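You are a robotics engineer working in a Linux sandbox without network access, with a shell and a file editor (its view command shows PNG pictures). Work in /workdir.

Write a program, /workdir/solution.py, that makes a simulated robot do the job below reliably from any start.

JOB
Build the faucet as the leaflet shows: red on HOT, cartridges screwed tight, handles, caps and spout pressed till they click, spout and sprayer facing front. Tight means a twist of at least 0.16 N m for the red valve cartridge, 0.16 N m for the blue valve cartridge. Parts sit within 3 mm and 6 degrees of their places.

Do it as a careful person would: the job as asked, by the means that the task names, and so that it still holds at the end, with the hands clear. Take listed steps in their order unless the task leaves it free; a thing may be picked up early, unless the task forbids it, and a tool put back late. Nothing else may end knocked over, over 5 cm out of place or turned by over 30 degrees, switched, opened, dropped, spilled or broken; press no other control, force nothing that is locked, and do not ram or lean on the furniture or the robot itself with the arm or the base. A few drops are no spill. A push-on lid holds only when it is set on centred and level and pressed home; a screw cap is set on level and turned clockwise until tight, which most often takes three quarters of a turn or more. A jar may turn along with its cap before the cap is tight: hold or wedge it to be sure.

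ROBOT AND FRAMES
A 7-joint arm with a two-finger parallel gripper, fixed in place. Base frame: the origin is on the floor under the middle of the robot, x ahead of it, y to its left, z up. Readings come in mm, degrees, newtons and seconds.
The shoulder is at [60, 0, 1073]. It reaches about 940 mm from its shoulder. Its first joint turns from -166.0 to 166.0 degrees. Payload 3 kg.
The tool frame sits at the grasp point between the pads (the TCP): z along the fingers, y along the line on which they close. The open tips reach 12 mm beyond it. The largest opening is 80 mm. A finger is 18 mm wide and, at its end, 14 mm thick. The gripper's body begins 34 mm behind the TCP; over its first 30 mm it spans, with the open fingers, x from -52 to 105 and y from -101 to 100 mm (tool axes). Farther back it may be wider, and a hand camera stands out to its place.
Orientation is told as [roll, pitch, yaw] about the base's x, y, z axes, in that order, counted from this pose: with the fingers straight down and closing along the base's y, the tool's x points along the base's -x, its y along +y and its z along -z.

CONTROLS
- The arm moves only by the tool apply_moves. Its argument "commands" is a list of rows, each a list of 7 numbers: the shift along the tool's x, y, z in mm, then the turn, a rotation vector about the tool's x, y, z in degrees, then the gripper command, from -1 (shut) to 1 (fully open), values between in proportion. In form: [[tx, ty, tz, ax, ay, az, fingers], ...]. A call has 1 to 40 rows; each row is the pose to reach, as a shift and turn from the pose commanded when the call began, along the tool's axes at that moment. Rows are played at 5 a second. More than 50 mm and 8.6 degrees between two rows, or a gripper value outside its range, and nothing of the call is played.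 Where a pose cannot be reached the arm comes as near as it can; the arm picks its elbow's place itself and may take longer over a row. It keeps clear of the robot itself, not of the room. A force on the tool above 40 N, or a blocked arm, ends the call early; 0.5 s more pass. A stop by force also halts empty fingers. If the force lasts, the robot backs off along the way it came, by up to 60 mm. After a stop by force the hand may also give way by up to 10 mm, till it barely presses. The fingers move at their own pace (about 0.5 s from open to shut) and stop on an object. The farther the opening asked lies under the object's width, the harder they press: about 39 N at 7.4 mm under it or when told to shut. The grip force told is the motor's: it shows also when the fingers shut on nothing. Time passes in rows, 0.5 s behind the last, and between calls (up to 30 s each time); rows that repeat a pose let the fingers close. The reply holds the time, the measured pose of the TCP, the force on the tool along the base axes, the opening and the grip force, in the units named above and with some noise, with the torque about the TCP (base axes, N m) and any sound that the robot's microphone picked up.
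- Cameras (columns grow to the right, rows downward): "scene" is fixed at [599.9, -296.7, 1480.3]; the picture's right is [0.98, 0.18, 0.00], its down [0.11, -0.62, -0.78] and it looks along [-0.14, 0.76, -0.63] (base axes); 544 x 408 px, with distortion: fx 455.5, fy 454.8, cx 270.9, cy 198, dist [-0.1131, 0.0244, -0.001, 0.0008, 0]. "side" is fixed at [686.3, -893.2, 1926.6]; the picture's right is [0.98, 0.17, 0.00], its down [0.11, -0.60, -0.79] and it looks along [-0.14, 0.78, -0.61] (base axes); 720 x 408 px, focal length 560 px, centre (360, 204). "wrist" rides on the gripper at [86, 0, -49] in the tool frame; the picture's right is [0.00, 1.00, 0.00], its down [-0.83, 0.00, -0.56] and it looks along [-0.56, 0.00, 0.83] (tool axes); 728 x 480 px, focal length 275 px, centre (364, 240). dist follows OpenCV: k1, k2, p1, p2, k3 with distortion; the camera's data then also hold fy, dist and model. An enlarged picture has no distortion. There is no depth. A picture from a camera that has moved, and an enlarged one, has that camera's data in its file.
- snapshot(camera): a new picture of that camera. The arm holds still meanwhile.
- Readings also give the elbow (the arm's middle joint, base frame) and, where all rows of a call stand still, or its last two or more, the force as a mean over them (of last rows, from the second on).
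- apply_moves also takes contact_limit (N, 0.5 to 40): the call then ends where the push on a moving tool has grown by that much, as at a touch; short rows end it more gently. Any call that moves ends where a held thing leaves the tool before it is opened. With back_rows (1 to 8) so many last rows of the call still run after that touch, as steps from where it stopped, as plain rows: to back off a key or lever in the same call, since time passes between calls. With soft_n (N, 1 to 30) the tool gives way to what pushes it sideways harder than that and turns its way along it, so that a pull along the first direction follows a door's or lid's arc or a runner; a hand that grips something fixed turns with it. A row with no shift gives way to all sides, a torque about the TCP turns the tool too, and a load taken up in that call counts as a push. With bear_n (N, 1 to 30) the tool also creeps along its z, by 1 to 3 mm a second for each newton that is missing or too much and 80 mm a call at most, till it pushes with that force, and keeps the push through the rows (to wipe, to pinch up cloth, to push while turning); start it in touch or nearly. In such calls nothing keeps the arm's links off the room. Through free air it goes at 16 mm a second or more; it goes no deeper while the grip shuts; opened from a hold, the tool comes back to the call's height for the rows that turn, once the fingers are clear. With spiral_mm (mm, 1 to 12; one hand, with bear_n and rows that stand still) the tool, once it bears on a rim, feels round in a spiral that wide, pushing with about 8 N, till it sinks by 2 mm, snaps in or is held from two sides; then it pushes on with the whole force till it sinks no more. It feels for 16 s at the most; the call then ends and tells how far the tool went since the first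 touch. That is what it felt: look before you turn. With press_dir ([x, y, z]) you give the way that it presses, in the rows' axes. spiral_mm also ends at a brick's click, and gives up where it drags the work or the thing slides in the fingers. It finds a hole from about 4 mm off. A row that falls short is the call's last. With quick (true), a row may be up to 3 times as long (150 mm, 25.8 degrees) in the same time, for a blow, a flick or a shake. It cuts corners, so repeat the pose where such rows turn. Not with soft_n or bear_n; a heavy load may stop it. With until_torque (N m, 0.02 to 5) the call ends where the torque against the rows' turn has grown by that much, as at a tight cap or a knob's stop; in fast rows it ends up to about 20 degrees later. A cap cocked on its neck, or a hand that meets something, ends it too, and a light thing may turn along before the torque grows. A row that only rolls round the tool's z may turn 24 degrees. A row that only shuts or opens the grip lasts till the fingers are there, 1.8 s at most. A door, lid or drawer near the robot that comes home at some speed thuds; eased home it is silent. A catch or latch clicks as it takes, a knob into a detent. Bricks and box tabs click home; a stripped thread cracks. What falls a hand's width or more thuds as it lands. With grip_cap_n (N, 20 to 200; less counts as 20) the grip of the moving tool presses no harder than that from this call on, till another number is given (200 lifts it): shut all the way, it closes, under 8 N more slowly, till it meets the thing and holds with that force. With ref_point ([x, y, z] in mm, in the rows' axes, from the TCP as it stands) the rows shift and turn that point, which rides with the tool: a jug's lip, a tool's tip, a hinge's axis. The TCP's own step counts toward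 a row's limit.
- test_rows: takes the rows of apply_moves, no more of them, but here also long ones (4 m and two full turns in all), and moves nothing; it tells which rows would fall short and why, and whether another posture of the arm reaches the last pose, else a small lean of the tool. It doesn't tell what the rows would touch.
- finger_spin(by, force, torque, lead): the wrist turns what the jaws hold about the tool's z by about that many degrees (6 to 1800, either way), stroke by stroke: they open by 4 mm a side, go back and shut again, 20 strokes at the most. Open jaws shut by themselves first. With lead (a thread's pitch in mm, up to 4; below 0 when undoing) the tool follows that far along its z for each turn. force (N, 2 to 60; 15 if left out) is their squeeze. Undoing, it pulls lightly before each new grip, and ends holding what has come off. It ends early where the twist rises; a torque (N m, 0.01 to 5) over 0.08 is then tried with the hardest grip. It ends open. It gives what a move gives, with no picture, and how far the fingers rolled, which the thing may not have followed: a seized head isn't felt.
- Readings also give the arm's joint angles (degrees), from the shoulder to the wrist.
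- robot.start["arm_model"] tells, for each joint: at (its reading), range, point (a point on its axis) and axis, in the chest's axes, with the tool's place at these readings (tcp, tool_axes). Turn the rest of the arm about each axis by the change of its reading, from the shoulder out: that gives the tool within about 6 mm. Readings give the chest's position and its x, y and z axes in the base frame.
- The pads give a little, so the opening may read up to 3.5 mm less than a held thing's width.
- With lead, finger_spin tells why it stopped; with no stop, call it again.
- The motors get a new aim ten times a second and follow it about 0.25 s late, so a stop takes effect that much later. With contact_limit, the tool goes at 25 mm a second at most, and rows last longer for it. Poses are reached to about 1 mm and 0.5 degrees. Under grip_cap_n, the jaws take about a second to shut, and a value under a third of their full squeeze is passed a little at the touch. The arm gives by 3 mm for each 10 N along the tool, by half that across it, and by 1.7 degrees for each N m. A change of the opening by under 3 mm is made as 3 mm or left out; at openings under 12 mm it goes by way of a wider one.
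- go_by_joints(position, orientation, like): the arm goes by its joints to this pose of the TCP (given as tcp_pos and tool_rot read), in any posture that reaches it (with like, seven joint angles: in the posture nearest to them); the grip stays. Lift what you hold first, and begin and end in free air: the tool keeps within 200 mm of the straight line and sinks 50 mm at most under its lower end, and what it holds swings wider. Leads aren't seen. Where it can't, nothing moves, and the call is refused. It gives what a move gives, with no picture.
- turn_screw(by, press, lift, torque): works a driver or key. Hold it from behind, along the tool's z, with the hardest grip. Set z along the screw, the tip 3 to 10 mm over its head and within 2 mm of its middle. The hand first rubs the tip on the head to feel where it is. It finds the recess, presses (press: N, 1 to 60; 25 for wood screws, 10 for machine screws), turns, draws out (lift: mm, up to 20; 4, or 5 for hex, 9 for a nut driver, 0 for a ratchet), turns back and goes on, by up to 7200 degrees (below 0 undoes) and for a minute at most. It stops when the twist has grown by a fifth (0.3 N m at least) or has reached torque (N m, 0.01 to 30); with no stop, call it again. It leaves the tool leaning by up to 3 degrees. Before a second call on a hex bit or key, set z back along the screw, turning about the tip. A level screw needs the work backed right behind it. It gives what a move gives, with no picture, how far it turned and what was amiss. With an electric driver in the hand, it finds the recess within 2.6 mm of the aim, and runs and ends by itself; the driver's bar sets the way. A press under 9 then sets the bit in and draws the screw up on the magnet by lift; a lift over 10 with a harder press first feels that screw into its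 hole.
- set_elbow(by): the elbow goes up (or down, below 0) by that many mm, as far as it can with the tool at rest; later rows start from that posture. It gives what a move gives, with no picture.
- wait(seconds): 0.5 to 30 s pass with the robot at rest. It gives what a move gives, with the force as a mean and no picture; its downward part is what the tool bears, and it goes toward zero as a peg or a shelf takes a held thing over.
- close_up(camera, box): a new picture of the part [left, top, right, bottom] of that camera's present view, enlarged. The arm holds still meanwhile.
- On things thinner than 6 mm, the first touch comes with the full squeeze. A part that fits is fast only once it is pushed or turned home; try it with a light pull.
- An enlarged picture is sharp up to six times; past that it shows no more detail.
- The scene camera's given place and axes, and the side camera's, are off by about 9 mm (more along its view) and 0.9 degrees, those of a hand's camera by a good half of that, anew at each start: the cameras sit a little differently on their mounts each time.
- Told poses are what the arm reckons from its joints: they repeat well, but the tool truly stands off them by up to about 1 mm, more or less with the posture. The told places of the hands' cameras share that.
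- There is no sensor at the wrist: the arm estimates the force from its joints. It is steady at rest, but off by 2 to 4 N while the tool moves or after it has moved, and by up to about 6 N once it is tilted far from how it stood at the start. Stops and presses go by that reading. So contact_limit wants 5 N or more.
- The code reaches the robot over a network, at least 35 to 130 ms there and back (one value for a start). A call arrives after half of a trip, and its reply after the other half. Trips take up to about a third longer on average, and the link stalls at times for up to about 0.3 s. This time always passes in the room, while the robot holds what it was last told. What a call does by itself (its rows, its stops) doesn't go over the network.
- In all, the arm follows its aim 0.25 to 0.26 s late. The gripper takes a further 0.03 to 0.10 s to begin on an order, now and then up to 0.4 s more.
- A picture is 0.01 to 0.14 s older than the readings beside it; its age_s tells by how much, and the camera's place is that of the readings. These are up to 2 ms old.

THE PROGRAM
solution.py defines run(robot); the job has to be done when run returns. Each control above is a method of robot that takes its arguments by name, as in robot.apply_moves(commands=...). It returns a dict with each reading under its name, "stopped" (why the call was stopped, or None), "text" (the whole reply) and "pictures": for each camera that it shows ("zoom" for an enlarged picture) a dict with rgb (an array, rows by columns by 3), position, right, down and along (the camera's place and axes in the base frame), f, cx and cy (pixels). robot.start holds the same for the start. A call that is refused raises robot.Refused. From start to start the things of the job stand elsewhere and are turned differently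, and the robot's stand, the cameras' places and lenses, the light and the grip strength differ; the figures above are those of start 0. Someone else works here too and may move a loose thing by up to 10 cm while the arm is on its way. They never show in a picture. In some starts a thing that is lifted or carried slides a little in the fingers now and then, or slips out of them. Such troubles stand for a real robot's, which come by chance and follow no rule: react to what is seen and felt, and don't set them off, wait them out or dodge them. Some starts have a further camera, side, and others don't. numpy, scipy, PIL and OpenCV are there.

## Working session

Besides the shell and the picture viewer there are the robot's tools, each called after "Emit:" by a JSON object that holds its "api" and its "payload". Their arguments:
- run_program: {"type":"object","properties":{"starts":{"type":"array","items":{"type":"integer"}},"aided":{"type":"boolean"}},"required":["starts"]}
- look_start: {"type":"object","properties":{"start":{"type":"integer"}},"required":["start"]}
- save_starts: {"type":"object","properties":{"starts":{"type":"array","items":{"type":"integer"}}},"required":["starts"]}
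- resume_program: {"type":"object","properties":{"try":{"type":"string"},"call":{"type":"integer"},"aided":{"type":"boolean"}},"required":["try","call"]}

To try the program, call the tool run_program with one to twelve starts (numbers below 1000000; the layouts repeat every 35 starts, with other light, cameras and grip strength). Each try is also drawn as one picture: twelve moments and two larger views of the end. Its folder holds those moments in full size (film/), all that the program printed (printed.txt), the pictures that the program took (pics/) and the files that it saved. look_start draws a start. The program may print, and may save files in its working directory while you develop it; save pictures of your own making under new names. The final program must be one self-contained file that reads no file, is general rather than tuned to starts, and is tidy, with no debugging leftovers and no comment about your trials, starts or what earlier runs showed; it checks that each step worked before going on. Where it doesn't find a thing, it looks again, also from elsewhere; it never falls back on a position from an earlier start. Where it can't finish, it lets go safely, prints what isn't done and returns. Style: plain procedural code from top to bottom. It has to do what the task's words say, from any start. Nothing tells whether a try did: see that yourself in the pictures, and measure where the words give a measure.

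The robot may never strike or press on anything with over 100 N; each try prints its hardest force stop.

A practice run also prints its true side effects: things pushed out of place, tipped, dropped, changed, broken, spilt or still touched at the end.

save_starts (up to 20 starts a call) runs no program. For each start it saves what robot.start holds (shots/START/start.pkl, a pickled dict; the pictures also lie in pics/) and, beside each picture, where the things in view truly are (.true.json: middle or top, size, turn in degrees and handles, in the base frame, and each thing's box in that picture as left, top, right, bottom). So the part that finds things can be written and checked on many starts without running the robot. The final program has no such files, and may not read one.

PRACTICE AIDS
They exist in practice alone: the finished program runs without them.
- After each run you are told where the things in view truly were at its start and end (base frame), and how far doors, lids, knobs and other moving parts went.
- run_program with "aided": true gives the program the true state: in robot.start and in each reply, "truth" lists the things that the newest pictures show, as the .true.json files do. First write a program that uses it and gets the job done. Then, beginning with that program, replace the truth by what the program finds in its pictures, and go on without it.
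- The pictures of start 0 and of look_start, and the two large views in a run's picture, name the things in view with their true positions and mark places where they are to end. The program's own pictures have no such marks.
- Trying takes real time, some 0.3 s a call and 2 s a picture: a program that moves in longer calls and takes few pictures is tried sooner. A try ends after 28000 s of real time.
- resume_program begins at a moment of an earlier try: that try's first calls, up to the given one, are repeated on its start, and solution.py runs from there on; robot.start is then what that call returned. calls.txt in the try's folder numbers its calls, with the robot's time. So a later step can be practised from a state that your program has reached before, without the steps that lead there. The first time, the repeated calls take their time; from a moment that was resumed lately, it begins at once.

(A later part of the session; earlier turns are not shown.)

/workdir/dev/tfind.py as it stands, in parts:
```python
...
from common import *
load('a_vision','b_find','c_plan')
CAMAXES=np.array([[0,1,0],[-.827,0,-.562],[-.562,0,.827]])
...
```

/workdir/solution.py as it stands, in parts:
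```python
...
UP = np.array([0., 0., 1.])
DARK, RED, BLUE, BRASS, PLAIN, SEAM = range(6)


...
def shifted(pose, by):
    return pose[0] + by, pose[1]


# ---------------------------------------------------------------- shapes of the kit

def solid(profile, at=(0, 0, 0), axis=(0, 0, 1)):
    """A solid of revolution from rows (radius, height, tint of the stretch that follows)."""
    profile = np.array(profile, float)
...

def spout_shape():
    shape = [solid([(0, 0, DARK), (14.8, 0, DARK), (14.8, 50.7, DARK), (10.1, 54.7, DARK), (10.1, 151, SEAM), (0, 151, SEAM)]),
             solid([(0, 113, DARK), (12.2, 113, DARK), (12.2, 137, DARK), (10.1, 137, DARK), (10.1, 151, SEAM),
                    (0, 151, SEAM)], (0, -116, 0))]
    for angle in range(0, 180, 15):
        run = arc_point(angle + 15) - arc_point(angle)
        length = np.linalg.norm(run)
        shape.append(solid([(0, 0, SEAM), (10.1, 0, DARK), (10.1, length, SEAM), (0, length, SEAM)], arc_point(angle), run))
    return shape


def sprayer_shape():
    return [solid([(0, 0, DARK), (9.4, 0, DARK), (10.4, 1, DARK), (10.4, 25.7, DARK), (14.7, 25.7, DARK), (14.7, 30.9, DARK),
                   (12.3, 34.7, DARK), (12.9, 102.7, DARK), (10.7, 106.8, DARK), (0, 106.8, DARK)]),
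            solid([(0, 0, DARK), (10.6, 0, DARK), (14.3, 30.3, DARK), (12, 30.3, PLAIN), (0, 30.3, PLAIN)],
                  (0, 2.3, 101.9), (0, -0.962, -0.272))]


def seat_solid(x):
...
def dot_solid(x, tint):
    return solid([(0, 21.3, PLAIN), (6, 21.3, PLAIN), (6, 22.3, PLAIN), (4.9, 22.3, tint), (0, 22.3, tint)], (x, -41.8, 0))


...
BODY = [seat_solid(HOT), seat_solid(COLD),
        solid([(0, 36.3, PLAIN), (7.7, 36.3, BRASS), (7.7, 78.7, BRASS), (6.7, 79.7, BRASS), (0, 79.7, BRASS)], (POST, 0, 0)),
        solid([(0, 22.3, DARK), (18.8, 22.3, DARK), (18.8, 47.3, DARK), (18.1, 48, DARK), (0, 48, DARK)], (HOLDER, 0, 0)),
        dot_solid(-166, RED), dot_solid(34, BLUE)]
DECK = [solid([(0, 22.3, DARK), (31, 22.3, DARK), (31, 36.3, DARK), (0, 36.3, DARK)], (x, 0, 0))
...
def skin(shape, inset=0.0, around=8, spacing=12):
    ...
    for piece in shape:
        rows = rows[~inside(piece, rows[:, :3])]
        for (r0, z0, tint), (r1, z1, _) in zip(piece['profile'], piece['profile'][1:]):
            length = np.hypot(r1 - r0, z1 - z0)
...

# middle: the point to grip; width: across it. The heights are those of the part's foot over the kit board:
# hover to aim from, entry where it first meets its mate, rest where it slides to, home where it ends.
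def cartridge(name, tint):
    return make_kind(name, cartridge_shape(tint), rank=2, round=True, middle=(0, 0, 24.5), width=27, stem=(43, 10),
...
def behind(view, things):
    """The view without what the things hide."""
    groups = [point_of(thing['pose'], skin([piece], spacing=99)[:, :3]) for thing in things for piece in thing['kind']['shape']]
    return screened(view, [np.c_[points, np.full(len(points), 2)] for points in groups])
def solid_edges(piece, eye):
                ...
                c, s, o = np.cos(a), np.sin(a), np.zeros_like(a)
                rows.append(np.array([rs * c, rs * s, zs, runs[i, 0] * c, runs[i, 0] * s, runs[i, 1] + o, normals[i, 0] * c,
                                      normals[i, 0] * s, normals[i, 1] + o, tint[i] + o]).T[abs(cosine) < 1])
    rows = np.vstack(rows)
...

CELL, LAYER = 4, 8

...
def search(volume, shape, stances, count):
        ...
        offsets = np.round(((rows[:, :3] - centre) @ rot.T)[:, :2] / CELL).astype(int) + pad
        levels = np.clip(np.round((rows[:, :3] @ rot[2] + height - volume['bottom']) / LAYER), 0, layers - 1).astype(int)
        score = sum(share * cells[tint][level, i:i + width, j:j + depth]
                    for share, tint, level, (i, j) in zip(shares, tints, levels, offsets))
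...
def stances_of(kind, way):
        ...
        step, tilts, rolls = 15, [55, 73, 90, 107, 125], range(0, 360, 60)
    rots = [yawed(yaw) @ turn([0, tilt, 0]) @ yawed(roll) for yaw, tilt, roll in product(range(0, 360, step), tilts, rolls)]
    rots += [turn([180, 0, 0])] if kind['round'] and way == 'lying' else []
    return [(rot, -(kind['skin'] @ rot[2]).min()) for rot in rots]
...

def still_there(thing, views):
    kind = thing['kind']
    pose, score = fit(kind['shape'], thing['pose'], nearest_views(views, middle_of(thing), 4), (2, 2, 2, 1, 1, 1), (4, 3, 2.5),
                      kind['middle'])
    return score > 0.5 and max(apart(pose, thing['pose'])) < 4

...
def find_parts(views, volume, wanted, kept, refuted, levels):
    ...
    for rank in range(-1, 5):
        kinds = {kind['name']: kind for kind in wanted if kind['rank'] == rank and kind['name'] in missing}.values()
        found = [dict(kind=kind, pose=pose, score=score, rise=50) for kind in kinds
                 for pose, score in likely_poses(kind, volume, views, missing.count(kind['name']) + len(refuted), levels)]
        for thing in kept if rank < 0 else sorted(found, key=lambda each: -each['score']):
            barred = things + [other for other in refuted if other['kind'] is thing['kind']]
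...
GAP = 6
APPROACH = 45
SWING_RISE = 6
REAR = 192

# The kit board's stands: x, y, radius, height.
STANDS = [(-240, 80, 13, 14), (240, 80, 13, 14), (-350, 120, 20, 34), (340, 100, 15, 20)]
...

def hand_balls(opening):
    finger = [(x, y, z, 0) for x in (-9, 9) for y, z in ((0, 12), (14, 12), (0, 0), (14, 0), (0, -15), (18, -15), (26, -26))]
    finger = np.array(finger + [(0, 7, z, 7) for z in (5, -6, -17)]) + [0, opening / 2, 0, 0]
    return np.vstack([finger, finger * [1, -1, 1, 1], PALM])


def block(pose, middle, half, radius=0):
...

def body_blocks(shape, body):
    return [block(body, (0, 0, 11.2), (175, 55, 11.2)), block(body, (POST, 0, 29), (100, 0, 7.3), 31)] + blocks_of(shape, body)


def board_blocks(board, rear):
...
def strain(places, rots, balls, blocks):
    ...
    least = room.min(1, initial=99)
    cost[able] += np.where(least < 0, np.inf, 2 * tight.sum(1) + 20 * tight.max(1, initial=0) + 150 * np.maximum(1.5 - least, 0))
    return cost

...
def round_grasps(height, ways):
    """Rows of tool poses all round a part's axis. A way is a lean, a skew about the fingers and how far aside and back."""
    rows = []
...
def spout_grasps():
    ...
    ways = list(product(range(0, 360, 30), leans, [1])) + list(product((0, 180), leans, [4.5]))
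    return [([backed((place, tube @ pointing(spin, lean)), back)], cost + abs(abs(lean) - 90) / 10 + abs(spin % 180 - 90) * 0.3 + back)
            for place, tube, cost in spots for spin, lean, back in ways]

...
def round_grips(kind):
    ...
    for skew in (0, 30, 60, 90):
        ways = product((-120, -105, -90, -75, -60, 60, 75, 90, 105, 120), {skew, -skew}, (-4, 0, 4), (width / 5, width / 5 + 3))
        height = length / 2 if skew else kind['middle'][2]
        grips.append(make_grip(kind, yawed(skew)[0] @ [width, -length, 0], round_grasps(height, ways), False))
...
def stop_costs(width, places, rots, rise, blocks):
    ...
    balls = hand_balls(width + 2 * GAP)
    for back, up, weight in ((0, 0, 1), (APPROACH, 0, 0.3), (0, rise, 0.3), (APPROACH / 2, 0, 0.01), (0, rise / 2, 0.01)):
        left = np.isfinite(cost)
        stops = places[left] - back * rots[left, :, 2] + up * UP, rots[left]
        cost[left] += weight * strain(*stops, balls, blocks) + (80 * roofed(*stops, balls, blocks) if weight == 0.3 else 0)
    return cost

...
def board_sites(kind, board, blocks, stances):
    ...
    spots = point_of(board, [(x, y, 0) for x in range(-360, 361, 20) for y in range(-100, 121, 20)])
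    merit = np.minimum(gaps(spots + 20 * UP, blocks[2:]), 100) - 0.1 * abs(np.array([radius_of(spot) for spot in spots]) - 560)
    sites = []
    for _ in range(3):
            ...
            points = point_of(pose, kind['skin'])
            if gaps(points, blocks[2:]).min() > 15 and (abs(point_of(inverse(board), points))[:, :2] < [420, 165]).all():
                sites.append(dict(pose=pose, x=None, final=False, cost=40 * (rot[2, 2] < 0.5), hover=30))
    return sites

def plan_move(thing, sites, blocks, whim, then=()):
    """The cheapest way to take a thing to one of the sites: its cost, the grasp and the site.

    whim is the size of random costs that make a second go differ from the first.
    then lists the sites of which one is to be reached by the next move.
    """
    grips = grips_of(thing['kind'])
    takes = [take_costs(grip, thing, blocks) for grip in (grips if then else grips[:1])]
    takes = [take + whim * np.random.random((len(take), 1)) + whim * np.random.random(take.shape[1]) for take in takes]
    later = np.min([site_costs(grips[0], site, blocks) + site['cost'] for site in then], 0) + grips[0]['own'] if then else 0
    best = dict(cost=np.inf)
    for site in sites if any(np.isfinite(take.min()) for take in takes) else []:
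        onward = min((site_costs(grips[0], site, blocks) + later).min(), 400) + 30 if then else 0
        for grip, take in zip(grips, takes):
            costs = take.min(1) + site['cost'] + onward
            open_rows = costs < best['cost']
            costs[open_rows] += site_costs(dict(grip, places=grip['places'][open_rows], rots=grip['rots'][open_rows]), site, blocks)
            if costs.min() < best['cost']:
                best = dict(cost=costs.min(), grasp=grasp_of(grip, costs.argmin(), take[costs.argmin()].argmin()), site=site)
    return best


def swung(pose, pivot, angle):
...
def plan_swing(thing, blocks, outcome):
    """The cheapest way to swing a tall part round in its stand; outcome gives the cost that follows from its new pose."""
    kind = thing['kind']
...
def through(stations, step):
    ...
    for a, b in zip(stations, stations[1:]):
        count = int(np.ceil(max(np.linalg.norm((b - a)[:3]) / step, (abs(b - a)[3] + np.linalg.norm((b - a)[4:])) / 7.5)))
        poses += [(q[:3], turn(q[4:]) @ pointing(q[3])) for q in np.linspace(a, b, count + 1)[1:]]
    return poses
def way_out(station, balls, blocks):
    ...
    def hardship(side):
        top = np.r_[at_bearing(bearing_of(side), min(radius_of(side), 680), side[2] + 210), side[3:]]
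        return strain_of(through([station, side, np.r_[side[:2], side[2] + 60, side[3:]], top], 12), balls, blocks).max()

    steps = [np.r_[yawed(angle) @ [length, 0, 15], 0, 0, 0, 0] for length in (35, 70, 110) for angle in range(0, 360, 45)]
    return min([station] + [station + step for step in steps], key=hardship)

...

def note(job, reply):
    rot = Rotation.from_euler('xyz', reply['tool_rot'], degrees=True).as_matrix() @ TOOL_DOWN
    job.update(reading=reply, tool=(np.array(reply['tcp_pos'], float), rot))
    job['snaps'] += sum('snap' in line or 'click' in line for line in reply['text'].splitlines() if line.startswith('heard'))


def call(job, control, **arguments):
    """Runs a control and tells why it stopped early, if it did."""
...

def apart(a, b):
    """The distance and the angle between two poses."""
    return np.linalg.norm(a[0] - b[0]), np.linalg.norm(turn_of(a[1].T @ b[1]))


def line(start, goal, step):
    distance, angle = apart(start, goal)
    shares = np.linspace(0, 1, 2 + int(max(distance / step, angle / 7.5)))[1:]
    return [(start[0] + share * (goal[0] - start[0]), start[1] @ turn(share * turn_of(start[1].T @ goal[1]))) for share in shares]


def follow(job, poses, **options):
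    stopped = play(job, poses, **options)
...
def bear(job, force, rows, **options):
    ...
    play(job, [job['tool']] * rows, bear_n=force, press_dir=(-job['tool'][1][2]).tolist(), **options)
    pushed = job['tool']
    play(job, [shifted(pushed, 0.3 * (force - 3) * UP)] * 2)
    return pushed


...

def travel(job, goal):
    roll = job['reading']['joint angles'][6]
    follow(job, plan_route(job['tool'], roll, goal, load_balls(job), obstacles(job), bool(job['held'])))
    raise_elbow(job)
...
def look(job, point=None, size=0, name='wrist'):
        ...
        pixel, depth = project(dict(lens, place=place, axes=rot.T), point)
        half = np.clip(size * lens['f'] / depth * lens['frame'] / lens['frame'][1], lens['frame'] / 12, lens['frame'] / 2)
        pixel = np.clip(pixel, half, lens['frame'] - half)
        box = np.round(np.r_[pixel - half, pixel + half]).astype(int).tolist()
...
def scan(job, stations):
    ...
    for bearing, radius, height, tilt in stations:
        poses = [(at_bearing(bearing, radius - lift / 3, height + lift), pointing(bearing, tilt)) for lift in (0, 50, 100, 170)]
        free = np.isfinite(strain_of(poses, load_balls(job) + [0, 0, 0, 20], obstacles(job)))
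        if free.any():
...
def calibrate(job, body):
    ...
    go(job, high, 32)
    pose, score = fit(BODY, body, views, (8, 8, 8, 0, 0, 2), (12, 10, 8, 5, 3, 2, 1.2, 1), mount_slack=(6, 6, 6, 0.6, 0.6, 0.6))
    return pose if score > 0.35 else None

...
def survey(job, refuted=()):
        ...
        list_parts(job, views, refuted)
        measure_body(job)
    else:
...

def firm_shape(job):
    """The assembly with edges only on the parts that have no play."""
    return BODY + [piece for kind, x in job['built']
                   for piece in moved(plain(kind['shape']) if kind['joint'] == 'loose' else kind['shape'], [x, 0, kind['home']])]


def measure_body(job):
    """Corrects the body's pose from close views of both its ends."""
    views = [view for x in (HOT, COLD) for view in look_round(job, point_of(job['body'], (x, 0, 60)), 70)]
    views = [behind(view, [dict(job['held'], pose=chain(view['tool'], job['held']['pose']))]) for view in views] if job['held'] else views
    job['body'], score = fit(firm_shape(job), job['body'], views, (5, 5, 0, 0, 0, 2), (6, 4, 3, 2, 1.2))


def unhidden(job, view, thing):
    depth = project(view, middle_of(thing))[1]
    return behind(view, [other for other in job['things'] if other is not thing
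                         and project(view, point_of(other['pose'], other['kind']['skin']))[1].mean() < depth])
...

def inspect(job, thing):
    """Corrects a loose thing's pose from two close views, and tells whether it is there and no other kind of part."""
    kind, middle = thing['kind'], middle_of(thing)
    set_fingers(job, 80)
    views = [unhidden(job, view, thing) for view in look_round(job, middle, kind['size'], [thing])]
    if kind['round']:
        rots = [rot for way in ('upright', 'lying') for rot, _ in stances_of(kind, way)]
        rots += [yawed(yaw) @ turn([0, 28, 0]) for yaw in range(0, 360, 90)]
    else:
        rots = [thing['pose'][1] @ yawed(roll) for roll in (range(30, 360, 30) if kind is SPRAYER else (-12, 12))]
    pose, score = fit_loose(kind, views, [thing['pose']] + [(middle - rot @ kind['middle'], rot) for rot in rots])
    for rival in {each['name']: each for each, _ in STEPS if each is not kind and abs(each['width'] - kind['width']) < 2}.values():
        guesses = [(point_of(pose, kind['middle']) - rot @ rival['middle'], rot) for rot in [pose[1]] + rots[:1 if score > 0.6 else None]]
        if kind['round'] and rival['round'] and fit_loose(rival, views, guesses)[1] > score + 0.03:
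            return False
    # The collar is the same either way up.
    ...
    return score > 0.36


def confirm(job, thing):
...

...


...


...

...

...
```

```bash
cd /workdir; python3 - <<'E'
import sys; sys.path.insert(0,'dev')
from ed import *
A='a_vision'
func(A,'spout_shape','''def spout_shape():
    stem = solid([(0, 0, DARK), (14.8, 0, DARK), (14.8, 50.7, DARK), (10.1, 54.7, DARK), (10.1, 151, SEAM),
                  (0, 151, SEAM)])
    nozzle = solid([(0, 113, DARK), (12.2, 113, DARK), (12.2, 137, DARK), (10.1, 137, DARK), (10.1, 151, SEAM),
                    (0, 151, SEAM)], (0, -116, 0))
    bend = []
    for angle in range(0, 180, 15):
        chord = arc_point(angle + 15) - arc_point(angle)
        length = np.linalg.norm(chord)
        profile = [(0, 0, SEAM), (10.1, 0, DARK), (10.1, length, SEAM), (0, length, SEAM)]
        bend.append(solid(profile, arc_point(angle), chord))
    return [stem, nozzle] + bend
''')
func(A,'sprayer_shape','''def sprayer_shape():
    shaft = solid([(0, 0, DARK), (9.4, 0, DARK), (10.4, 1, DARK), (10.4, 25.7, DARK), (14.7, 25.7, DARK),
                   (14.7, 30.9, DARK), (12.3, 34.7, DARK), (12.9, 102.7, DARK), (10.7, 106.8, DARK), (0, 106.8, DARK)])
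    head = solid([(0, 0, DARK), (10.6, 0, DARK), (14.3, 30.3, DARK), (12, 30.3, PLAIN), (0, 30.3, PLAIN)],
                 (0, 2.3, 101.9), (0, -0.962, -0.272))
    return [shaft, head]
''')
sub(A,"""(4.9, 22.3, tint), (0, 22.3, tint)], (x, -41.8, 0))""","""(4.9, 22.3, tint), (0, 22.3, tint)],
                 (x, -41.8, 0))""")
sub(A,"""(6.7, 79.7, BRASS), (0, 79.7, BRASS)], (POST, 0, 0)),""","""(6.7, 79.7, BRASS), (0, 79.7, BRASS)],
              (POST, 0, 0)),""")
sub(A,"""(18.1, 48, DARK), (0, 48, DARK)], (HOLDER, 0, 0)),""","""(18.1, 48, DARK), (0, 48, DARK)],
              (HOLDER, 0, 0)),""")
sub(A,"""[:, :3]) for thing in things for piece in thing['kind']['shape']]""","""[:, :3])
              for thing in things for piece in thing['kind']['shape']]""")
sub(A,"""                rows.append(np.array([rs * c, rs * s, zs, runs[i, 0] * c, runs[i, 0] * s, runs[i, 1] + o, normals[i, 0] * c,
                                      normals[i, 0] * s, normals[i, 1] + o, tint[i] + o]).T[abs(cosine) < 1])""",
"""                along, off = ([out * c, out * s, up + o] for out, up in (runs[i], normals[i]))
                rows.append(np.array([rs * c, rs * s, zs, *along, *off, tint[i] + o]).T[abs(cosine) < 1])""")
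sub(A,"""DARK, RED, BLUE, BRASS, PLAIN, SEAM = range(6)
""","""
# The tints of surfaces. A PLAIN one shows no edges of its own; a SEAM is where two solids run into each other.
DARK, RED, BLUE, BRASS, PLAIN, SEAM = range(6)
""")
sub(A,"""# middle: the point to grip; width: across it. The heights are those of the part's foot over the kit board:
# hover to aim from, entry where it first meets its mate, rest where it slides to, home where it ends.
""","""# rank: when it is searched for; middle: the point to grip; width: across it; stand: the depth of a tall part's stand.
# The heights are those of the part's foot over the kit board: hover to aim from, entry where it first meets its mate,
# rest where it slides to, home where it ends.
""")
B='b_find'
sub(B,"""        levels = np.clip(np.round((rows[:, :3] @ rot[2] + height - volume['bottom']) / LAYER), 0, layers - 1).astype(int)
""","""        heights = rows[:, :3] @ rot[2] + height - volume['bottom']
        levels = np.clip(np.round(heights / LAYER), 0, layers - 1).astype(int)
""")
sub(B,"""@ yawed(roll) for yaw, tilt, roll in product(""","""@ yawed(roll)
            for yaw, tilt, roll in product(""")
func(B,'still_there','''def still_there(thing, views):
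    kind, near = thing['kind'], nearest_views(views, middle_of(thing), 4)
    pose, score = fit(kind['shape'], thing['pose'], near, (2, 2, 2, 1, 1, 1), (4, 3, 2.5), kind['middle'])
    return score > 0.5 and max(apart(pose, thing['pose'])) < 4
''')
sub(B,"""        kinds = {kind['name']: kind for kind in wanted if kind['rank'] == rank and kind['name'] in missing}.values()
        found = [dict(kind=kind, pose=pose, score=score, rise=50) for kind in kinds
                 for pose, score in likely_poses(kind, volume, views, missing.count(kind['name']) + len(refuted), levels)]
""","""        kinds = {kind['name']: kind for kind in wanted if kind['rank'] == rank and kind['name'] in missing}
        found = [dict(kind=kind, pose=pose, score=score, rise=50) for name, kind in kinds.items()
                 for pose, score in likely_poses(kind, volume, views, missing.count(name) + len(refuted), levels)]
""")
sub(B,"CELL, LAYER = 4, 8","# The width and the height of a cell of the volume in which things are searched for.\nCELL, LAYER = 4, 8")
C='c_plan'
sub(C,"""GAP = 6
APPROACH = 45
SWING_RISE = 6
REAR = 192
""","""GAP = 6          # between an open finger and the part
APPROACH = 45    # the straight way in to a grasp
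SWING_RISE = 6   # how far a tall part is lifted to be swung in its stand
REAR = 192       # from the board's middle to the nearest place where the leaflet may begin
""")
func(C,'hand_balls','''def hand_balls(opening):
    profile = (0, 12), (14, 12), (0, 0), (14, 0), (0, -15), (18, -15), (26, -26)
    finger = [(x, y, z, 0) for x in (-9, 9) for y, z in profile] + [(0, 7, z, 7) for z in (5, -6, -17)]
    finger = np.array(finger) + [0, opening / 2, 0, 0]
    return np.vstack([finger, finger * [1, -1, 1, 1], PALM])
''')
func(C,'body_blocks','''def body_blocks(shape, body):
    slab, deck = block(body, (0, 0, 11.2), (175, 55, 11.2)), block(body, (POST, 0, 29), (100, 0, 7.3), 31)
    return [slab, deck] + blocks_of(shape, body)
''')
sub(C,"""    cost[able] += np.where(least < 0, np.inf, 2 * tight.sum(1) + 20 * tight.max(1, initial=0) + 150 * np.maximum(1.5 - least, 0))
""","""    squeeze = 2 * tight.sum(1) + 20 * tight.max(1, initial=0) + 150 * np.maximum(1.5 - least, 0)
    cost[able] += np.where(least < 0, np.inf, squeeze)
""")
sub(C,'''    """Rows of tool poses all round a part's axis. A way is a lean, a skew about the fingers and how far aside and back."""''',
'''    """Rows of tool poses all round a part's axis, one for each way: a lean, a skew and how far aside and back."""''')
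sub(C,"""back)], cost + abs(abs(lean) - 90) / 10""","""back)],
             cost + abs(abs(lean) - 90) / 10""")
sub(C,"""        ways = product((-120, -105, -90, -75, -60, 60, 75, 90, 105, 120), {skew, -skew}, (-4, 0, 4), (width / 5, width / 5 + 3))
""","""        ways = product(np.r_[-120:-59:15, 60:121:15], {skew, -skew}, (-4, 0, 4), (width / 5, width / 5 + 3))
""")
sub(C,"""    for back, up, weight in ((0, 0, 1), (APPROACH, 0, 0.3), (0, rise, 0.3), (APPROACH / 2, 0, 0.01), (0, rise / 2, 0.01)):
        left = np.isfinite(cost)
        stops = places[left] - back * rots[left, :, 2] + up * UP, rots[left]
        cost[left] += weight * strain(*stops, balls, blocks) + (80 * roofed(*stops, balls, blocks) if weight == 0.3 else 0)
""","""    for back, up, weight in ((0, 0, 1), (1, 0, 0.3), (0, 1, 0.3), (0.5, 0, 0.01), (0, 0.5, 0.01)):
        left = np.isfinite(cost)
        stops = places[left] - back * APPROACH * rots[left, :, 2] + up * rise * UP, rots[left]
        cost[left] += weight * strain(*stops, balls, blocks)
        if back + up == 1:
            cost[left] += 80 * roofed(*stops, balls, blocks)
""")
sub(C,"""    merit = np.minimum(gaps(spots + 20 * UP, blocks[2:]), 100) - 0.1 * abs(np.array([radius_of(spot) for spot in spots]) - 560)
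""","""    merit = np.minimum(gaps(spots + 20 * UP, blocks[2:]), 100) - 0.1 * abs(radius_of(spots.T) - 560)
""")
sub(C,"""            if gaps(points, blocks[2:]).min() > 15 and (abs(point_of(inverse(board), points))[:, :2] < [420, 165]).all():
""","""            on_board = (abs(point_of(inverse(board), points))[:, :2] < [420, 165]).all()
            if on_board and gaps(points, blocks[2:]).min() > 15:
""")
func(C,'plan_move','''def plan_move(thing, sites, blocks, whim, then=()):
    """The cheapest way to take a thing to one of the sites: its cost, the grasp and the site.

    whim is the size of random costs that make a second go differ from the first.
    then lists the sites of which one is to be reached by the next move.
    """
    grips = grips_of(thing['kind'])
    picks = [take_costs(grip, thing, blocks) for grip in (grips if then else grips[:1])]
    picks = [pick + whim * (np.random.random((len(pick), 1)) + np.random.random(pick.shape[1])) for pick in picks]
    later = np.min([site_costs(grips[0], site, blocks) + site['cost'] for site in then] or [0], 0) + grips[0]['own']
    best = dict(cost=np.inf)
    for site in sites if any(np.isfinite(pick.min()) for pick in picks) else []:
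        onward = min((site_costs(grips[0], site, blocks) + later).min(), 400) + 30 if then else 0
        for grip, pick in zip(grips, picks):
            costs = pick.min(1) + site['cost'] + onward
            left = costs < best['cost']
            costs[left] += site_costs(dict(grip, places=grip['places'][left], rots=grip['rots'][left]), site, blocks)
            row = costs.argmin()
            if costs[row] < best['cost']:
                best = dict(cost=costs[row], grasp=grasp_of(grip, row, pick[row].argmin()), site=site)
    return best
''')
sub(C,'''    """The cheapest way to swing a tall part round in its stand; outcome gives the cost that follows from its new pose."""''',
'''    """The cheapest way to swing a tall part round in its stand; outcome gives the cost that follows from a pose."""''')
sub(C,"""        count = int(np.ceil(max(np.linalg.norm((b - a)[:3]) / step, (abs(b - a)[3] + np.linalg.norm((b - a)[4:])) / 7.5)))
""","""        distance, angle = np.linalg.norm((b - a)[:3]), abs(b - a)[3] + np.linalg.norm((b - a)[4:])
        count = int(np.ceil(max(distance / step, angle / 7.5)))
""")
sub(C,"""        top = np.r_[at_bearing(bearing_of(side), min(radius_of(side), 680), side[2] + 210), side[3:]]
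        return strain_of(through([station, side, np.r_[side[:2], side[2] + 60, side[3:]], top], 12), balls, blocks).max()
""","""        over = np.r_[side[:2], side[2] + 60, side[3:]]
        top = np.r_[at_bearing(bearing_of(side), min(radius_of(side), 680), side[2] + 210), side[3:]]
        return strain_of(through([station, side, over, top], 12), balls, blocks).max()
""")
sub(C,"""0, 0, 0, 0] for length in (35, 70, 110) for angle""","""0, 0, 0, 0]
             for length in (35, 70, 110) for angle""")
D='d_move'
func(D,'note','''def note(job, reply):
    """Keeps a reply's readings and counts the clicks that it heard."""
    rot = Rotation.from_euler('xyz', reply['tool_rot'], degrees=True).as_matrix() @ TOOL_DOWN
    job.update(reading=reply, tool=(np.array(reply['tcp_pos'], float), rot))
    sounds = [text for text in reply['text'].splitlines() if text.startswith('heard')]
    job['snaps'] += sum('snap' in sound or 'click' in sound for sound in sounds)
''')
func(D,'line','''def line(start, goal, step):
    """Poses along the straight line to goal, at most a step apart."""
    distance, angle = apart(start, goal)
    shift, twist = goal[0] - start[0], turn_of(start[1].T @ goal[1])
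    shares = np.linspace(0, 1, 2 + int(max(distance / step, angle / 7.5)))[1:]
    return [(start[0] + share * shift, start[1] @ turn(share * twist)) for share in shares]
''')
sub(D,'''def apart(a, b):
    """The distance and the angle between two poses."""
    return np.linalg.norm(a[0] - b[0]), np.linalg.norm(turn_of(a[1].T @ b[1]))


''','')
sub(A,'''    return pose[0] + by, pose[1]
''','''    return pose[0] + by, pose[1]


def apart(a, b):
    """The distance and the angle between two poses."""
    return np.linalg.norm(a[0] - b[0]), np.linalg.norm(turn_of(a[1].T @ b[1]))
''')
sub(D,"""    pushed = job['tool']
    play(job, [shifted(pushed, 0.3 * (force - 3) * UP)] * 2)
    return pushed
""","""    play(job, [shifted(job['tool'], 0.3 * (force - 3) * UP)] * 2)
""")
sub(D,'''def travel(job, goal):
''','''def travel(job, goal):
    """Takes the hand to a pose by a way that keeps clear of all that is known."""
''')
E_='e_look'
sub(E_,"""        half = np.clip(size * lens['f'] / depth * lens['frame'] / lens['frame'][1], lens['frame'] / 12, lens['frame'] / 2)
""","""        half = lens['frame'] * np.clip(size * lens['f'] / depth / lens['frame'][1], 1 / 12, 1 / 2)
""")
sub(E_,"""pointing(bearing, tilt)) for lift in (0, 50, 100, 170)]""","""pointing(bearing, tilt))
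                 for lift in (0, 50, 100, 170)]""")
sub(E_,"""(12, 10, 8, 5, 3, 2, 1.2, 1), mount_slack""","""(12, 10, 8, 5, 3, 2, 1.2, 1),
                      mount_slack""")
func(E_,'firm_shape','''def firm_shape(job):
    """The assembly with edges only on the parts that have no play."""
    shape = list(BODY)
    for kind, x in job['built']:
        shape += moved(plain(kind['shape']) if kind['joint'] == 'loose' else kind['shape'], [x, 0, kind['home']])
    return shape
''')
func(E_,'measure_body','''def measure_body(job):
    """Corrects the body's pose from close views of both its ends."""
    views = [view for x in (HOT, COLD) for view in look_round(job, point_of(job['body'], (x, 0, 60)), 70)]
    if job['held']:
        views = [behind(view, [in_hand(dict(job, tool=view['tool']))]) for view in views]
    job['body'] = fit(firm_shape(job), job['body'], views, (5, 5, 0, 0, 0, 2), (6, 4, 3, 2, 1.2))[0]
    log('measure_body', job['body'][0].round(1))  # dev
''')
func(E_,'inspect','''def inspect(job, thing):
    """Corrects a loose thing's pose from two close views, and tells whether it is there and no other kind of part."""
    kind, middle = thing['kind'], middle_of(thing)
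    set_fingers(job, 80)
    views = [unhidden(job, view, thing) for view in look_round(job, middle, kind['size'], [thing])]
    if kind['round']:
        rots = [rot for way in ('upright', 'lying') for rot, _ in stances_of(kind, way)]
        rots += [yawed(yaw) @ turn([0, 28, 0]) for yaw in range(0, 360, 90)]
    else:
        rots = [thing['pose'][1] @ yawed(roll) for roll in (range(30, 360, 30) if kind is SPRAYER else (-12, 12))]
    pose, score = fit_loose(kind, views, [thing['pose']] + [(middle - rot @ kind['middle'], rot) for rot in rots])
    log_fit(job, 'inspect', dict(thing, pose=pose), views, score, pose[1][:, 2].round(2))  # dev
    if score < 0.36:
        return False
    middle, rots = point_of(pose, kind['middle']), [pose[1]] + (rots[:1] if score > 0.6 else rots)
    for rival in rivals_of(kind):
        if fit_loose(rival, views, [(middle - rot @ rival['middle'], rot) for rot in rots])[1] > score + 0.03:
            log('   rival wins', rival['name'])  # dev
            return False
    # The collar is the same either way up.
    flipped = kind is COLLAR and pose[1][2, 2] < -0.3
    thing['pose'] = chain(pose, (2 * kind['middle'], turn([0, 180, 0]))) if flipped else pose
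    return True
''')
sub(E_,'''def inspect(job, thing):''','''def rivals_of(kind):
    """The other kinds of round part that a round one might be taken for."""
    kinds = {each['name']: each for each, _ in STEPS if each['round'] and kind['round'] and each is not kind}
    return [each for each in kinds.values() if abs(each['width'] - kind['width']) < 2]


def inspect(job, thing):''')
sub(E_,"""    guesses = [(slide, tilt, False) for tilt in ((0, 10, -10, 22, -22) if kind['round'] else (0, 5, -5, 12, -12, 22, -22))
               for slide in slides]
""","""    tilts = (0, 10, -10, 22, -22) if kind['round'] else (0, 5, -5, 12, -12, 22, -22)
    guesses = [(slide, tilt, False) for tilt in tilts for slide in slides]
""")
sub(E_,"""        if score > (0.15 if wide and kind['joint'] == 'loose' else 0.3) and np.hypot(*off[:2]) < 2.8 and abs(off[2]) < 2.6 and tilt < 5:
""","""        shows = score > (0.15 if wide and kind['joint'] == 'loose' else 0.3)
        if shows and np.hypot(*off[:2]) < 2.8 and abs(off[2]) < 2.6 and tilt < 5:
""")
sub(E_,'''def unhidden(job, view, thing):
''','''def unhidden(job, view, thing):
    """The view without what other loose things in front of this one hide."""
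''')
F='f_job'
sub(F,"""        thing = min(things, key=lambda each: np.linalg.norm(each['pose'][0] - point_of(job['body'], (x, 0, 0))), default=None)
""","""        place = point_of(job['body'], (x, 0, 0))
        thing = min(things, key=lambda each: np.linalg.norm(each['pose'][0] - place), default=None)
""")
func(F,'in_stand','''def in_stand(job, thing):
    place, rot = thing['pose']
    return not thing['kind']['round'] and rot[2, 2] > 0.98 and place[2] < job['board'][0][2] + 10
''')
sub(F,"""            plans.append(plan_swing(thing, blocks, lambda pose: 30 + plan_direct(job, dict(thing, pose=pose), x, blocks)['cost']))
""","""            plans.append(plan_swing(thing, blocks,
                                    lambda pose: 30 + plan_direct(job, dict(thing, pose=pose), x, blocks)['cost']))
""")
sub(F,'''    """Carries the held part over a site, extra higher than it is aimed from. Gives the tool pose at which it would rest there."""''',
'''    """Carries the held part over a site, extra higher than it is aimed from; gives the tool pose for its rest there."""''')
sub(F,'''    """Lets the held part down till it touches, feeling for the fit if told to, and tells whether it slid to its rest."""''',
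'''    """Lets the held part down till it touches, feels for the fit if told to, and tells whether it slid to its rest."""''')
sub(F,'''    """Sets the held part at a site, presses it till it clicks where it has to, and lets go. Tells whether it clicked."""''',
'''    """Sets the held part at a site, presses it home where it has to click, and lets go. Tells whether it clicked."""''')
sub(F,'''    """Turns a cartridge that stands in its seat till it is tight."""''','''    """Turns a cartridge that stands in its seat, and tells whether it took the torque twice running."""''')
sub(F,"""            tight = tight + 1 if 'torque asked' in str(call(job, 'finger_spin', by=1200, force=15, torque=0.25, lead=2)) else 0
""","""            stopped = call(job, 'finger_spin', by=1200, force=15, torque=0.25, lead=2)
            tight = tight + 1 if 'torque asked' in str(stopped) else 0
""")
func(F,'draw_back','''def draw_back(job):
    """Takes the hand up out of the kit, and from far out also in towards the robot."""
    if not job['held']:
        set_fingers(job, max(job['opening'], min(job['reading']['grip_width'] + 2 * GAP, 80)))
    for _ in range(4):
        place, rot = job['tool']
        height, radius = place[2] - job['board'][0][2], radius_of(place)
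        if height > 110 and radius > 620:
            radius = max(radius - 25, 620)
        goal = at_bearing(bearing_of(place), radius, place[2] + 60), rot
        if height < 260 and np.isfinite(strain_of([goal], load_balls(job), [])[0]):
            go(job, goal, 12)
''')
func(F,'new_job','''def new_job(robot):
    job = dict(robot=robot, held=None, body=None, board=None, things=[], built=[], lenses={}, snaps=0, surveys=0,
               rear=REAR, opening=min(robot.start['grip_width'], 80))
    note(job, robot.start)
    for name in ('wrist', 'scene'):
        view = make_view(robot.start['pictures'][name], np.zeros(6))
        pose = view['place'], view['axes'].T
        job['lenses'][name] = dict(pose=chain(inverse(job['tool']), pose) if name == 'wrist' else pose, f=view['f'],
                                   middle=view['middle'], mount=view['mount'],
                                   frame=np.array(view['clear'].shape[::-1]))
    return job
''')
sub(F,"""(18, 14, 10, 6, 4, 2), mount_slack""","""(18, 14, 10, 6, 4, 2),
                    mount_slack""")
sub(F,'''def align_scene_camera(job):
''','''def align_scene_camera(job):
    """Fits the scene camera's mount to the body as the hand camera has measured it."""
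''')
E
python3 dev/build.py --final; awk '{ if (length($0)>120) print FNR": "$0}' solution.py; grep -n "bear(job" solution.py; python3 - <<'E'
import sys,pickle; sys.path.insert(0,'dev')
from load import *
b=pickle.load(open('/tmp/p1.pkl','rb')); ks=list(b)[::23]
for k in ks:
    job,thing,x=state(k[0],k[1]); print(k,round(min(b[k],999),2),round(min(plan_direct(job,thing,x,obstacles(job,[thing]))['cost'],999),2))
job,thing,x=state('028_start36',1); print(show(plan_step(job,thing,x,0)))
job,thing,x=state('028_start37',30); print(show(plan_step(job,thing,x,0)))
E
```

```text
1762 lines
1047:def bear(job, force, rows, **options):
1558:        bear(job, 6, 3, spiral_mm=1.5 + feel)
1562:            bear(job, 9, 12, soft_n=4)
1582:                    bear(job, force, 10)
('023_start15', 1, 'red cartridge') 21.39 21.39
('023_start24', 11, 'blue cartridge') 21.48 21.48
('023_start26', 21, 'valve cover') 36.05 36.05
('023_start28', 30, 'valve cover') 30.91 30.91
('023_start31', 44, 'red handle') 11.08 11.08
('023_start34', 48, 'blue handle') 13.61 13.61
('024_start20', 61, 'red cap') 64.35 64.35
('024_start29', 66, 'blue cap') 60.46 60.46
('024_start33', 78, 'spout collar') 49.14 49.14
('028_start36', 88, 'spout') 5.98 5.98
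('028_start38', 95, 'sprayer') 0.65 0.65
('028_start42', 1, 'red cartridge') 32.34 32.34
('028_start44', 11, 'blue cartridge') 20.23 20.23
('028_start46', 25, 'valve cover') 36.08 36.08
cost 225 w27 grip [-5.5  0.  25.2] lean-in-part 83 stage [ 133. -532.  765.] axis [ 0.5  -0.87  0.  ]
none
```

```bash
cd /workdir; python3 dev/build.py
```

```text
1832 lines
```

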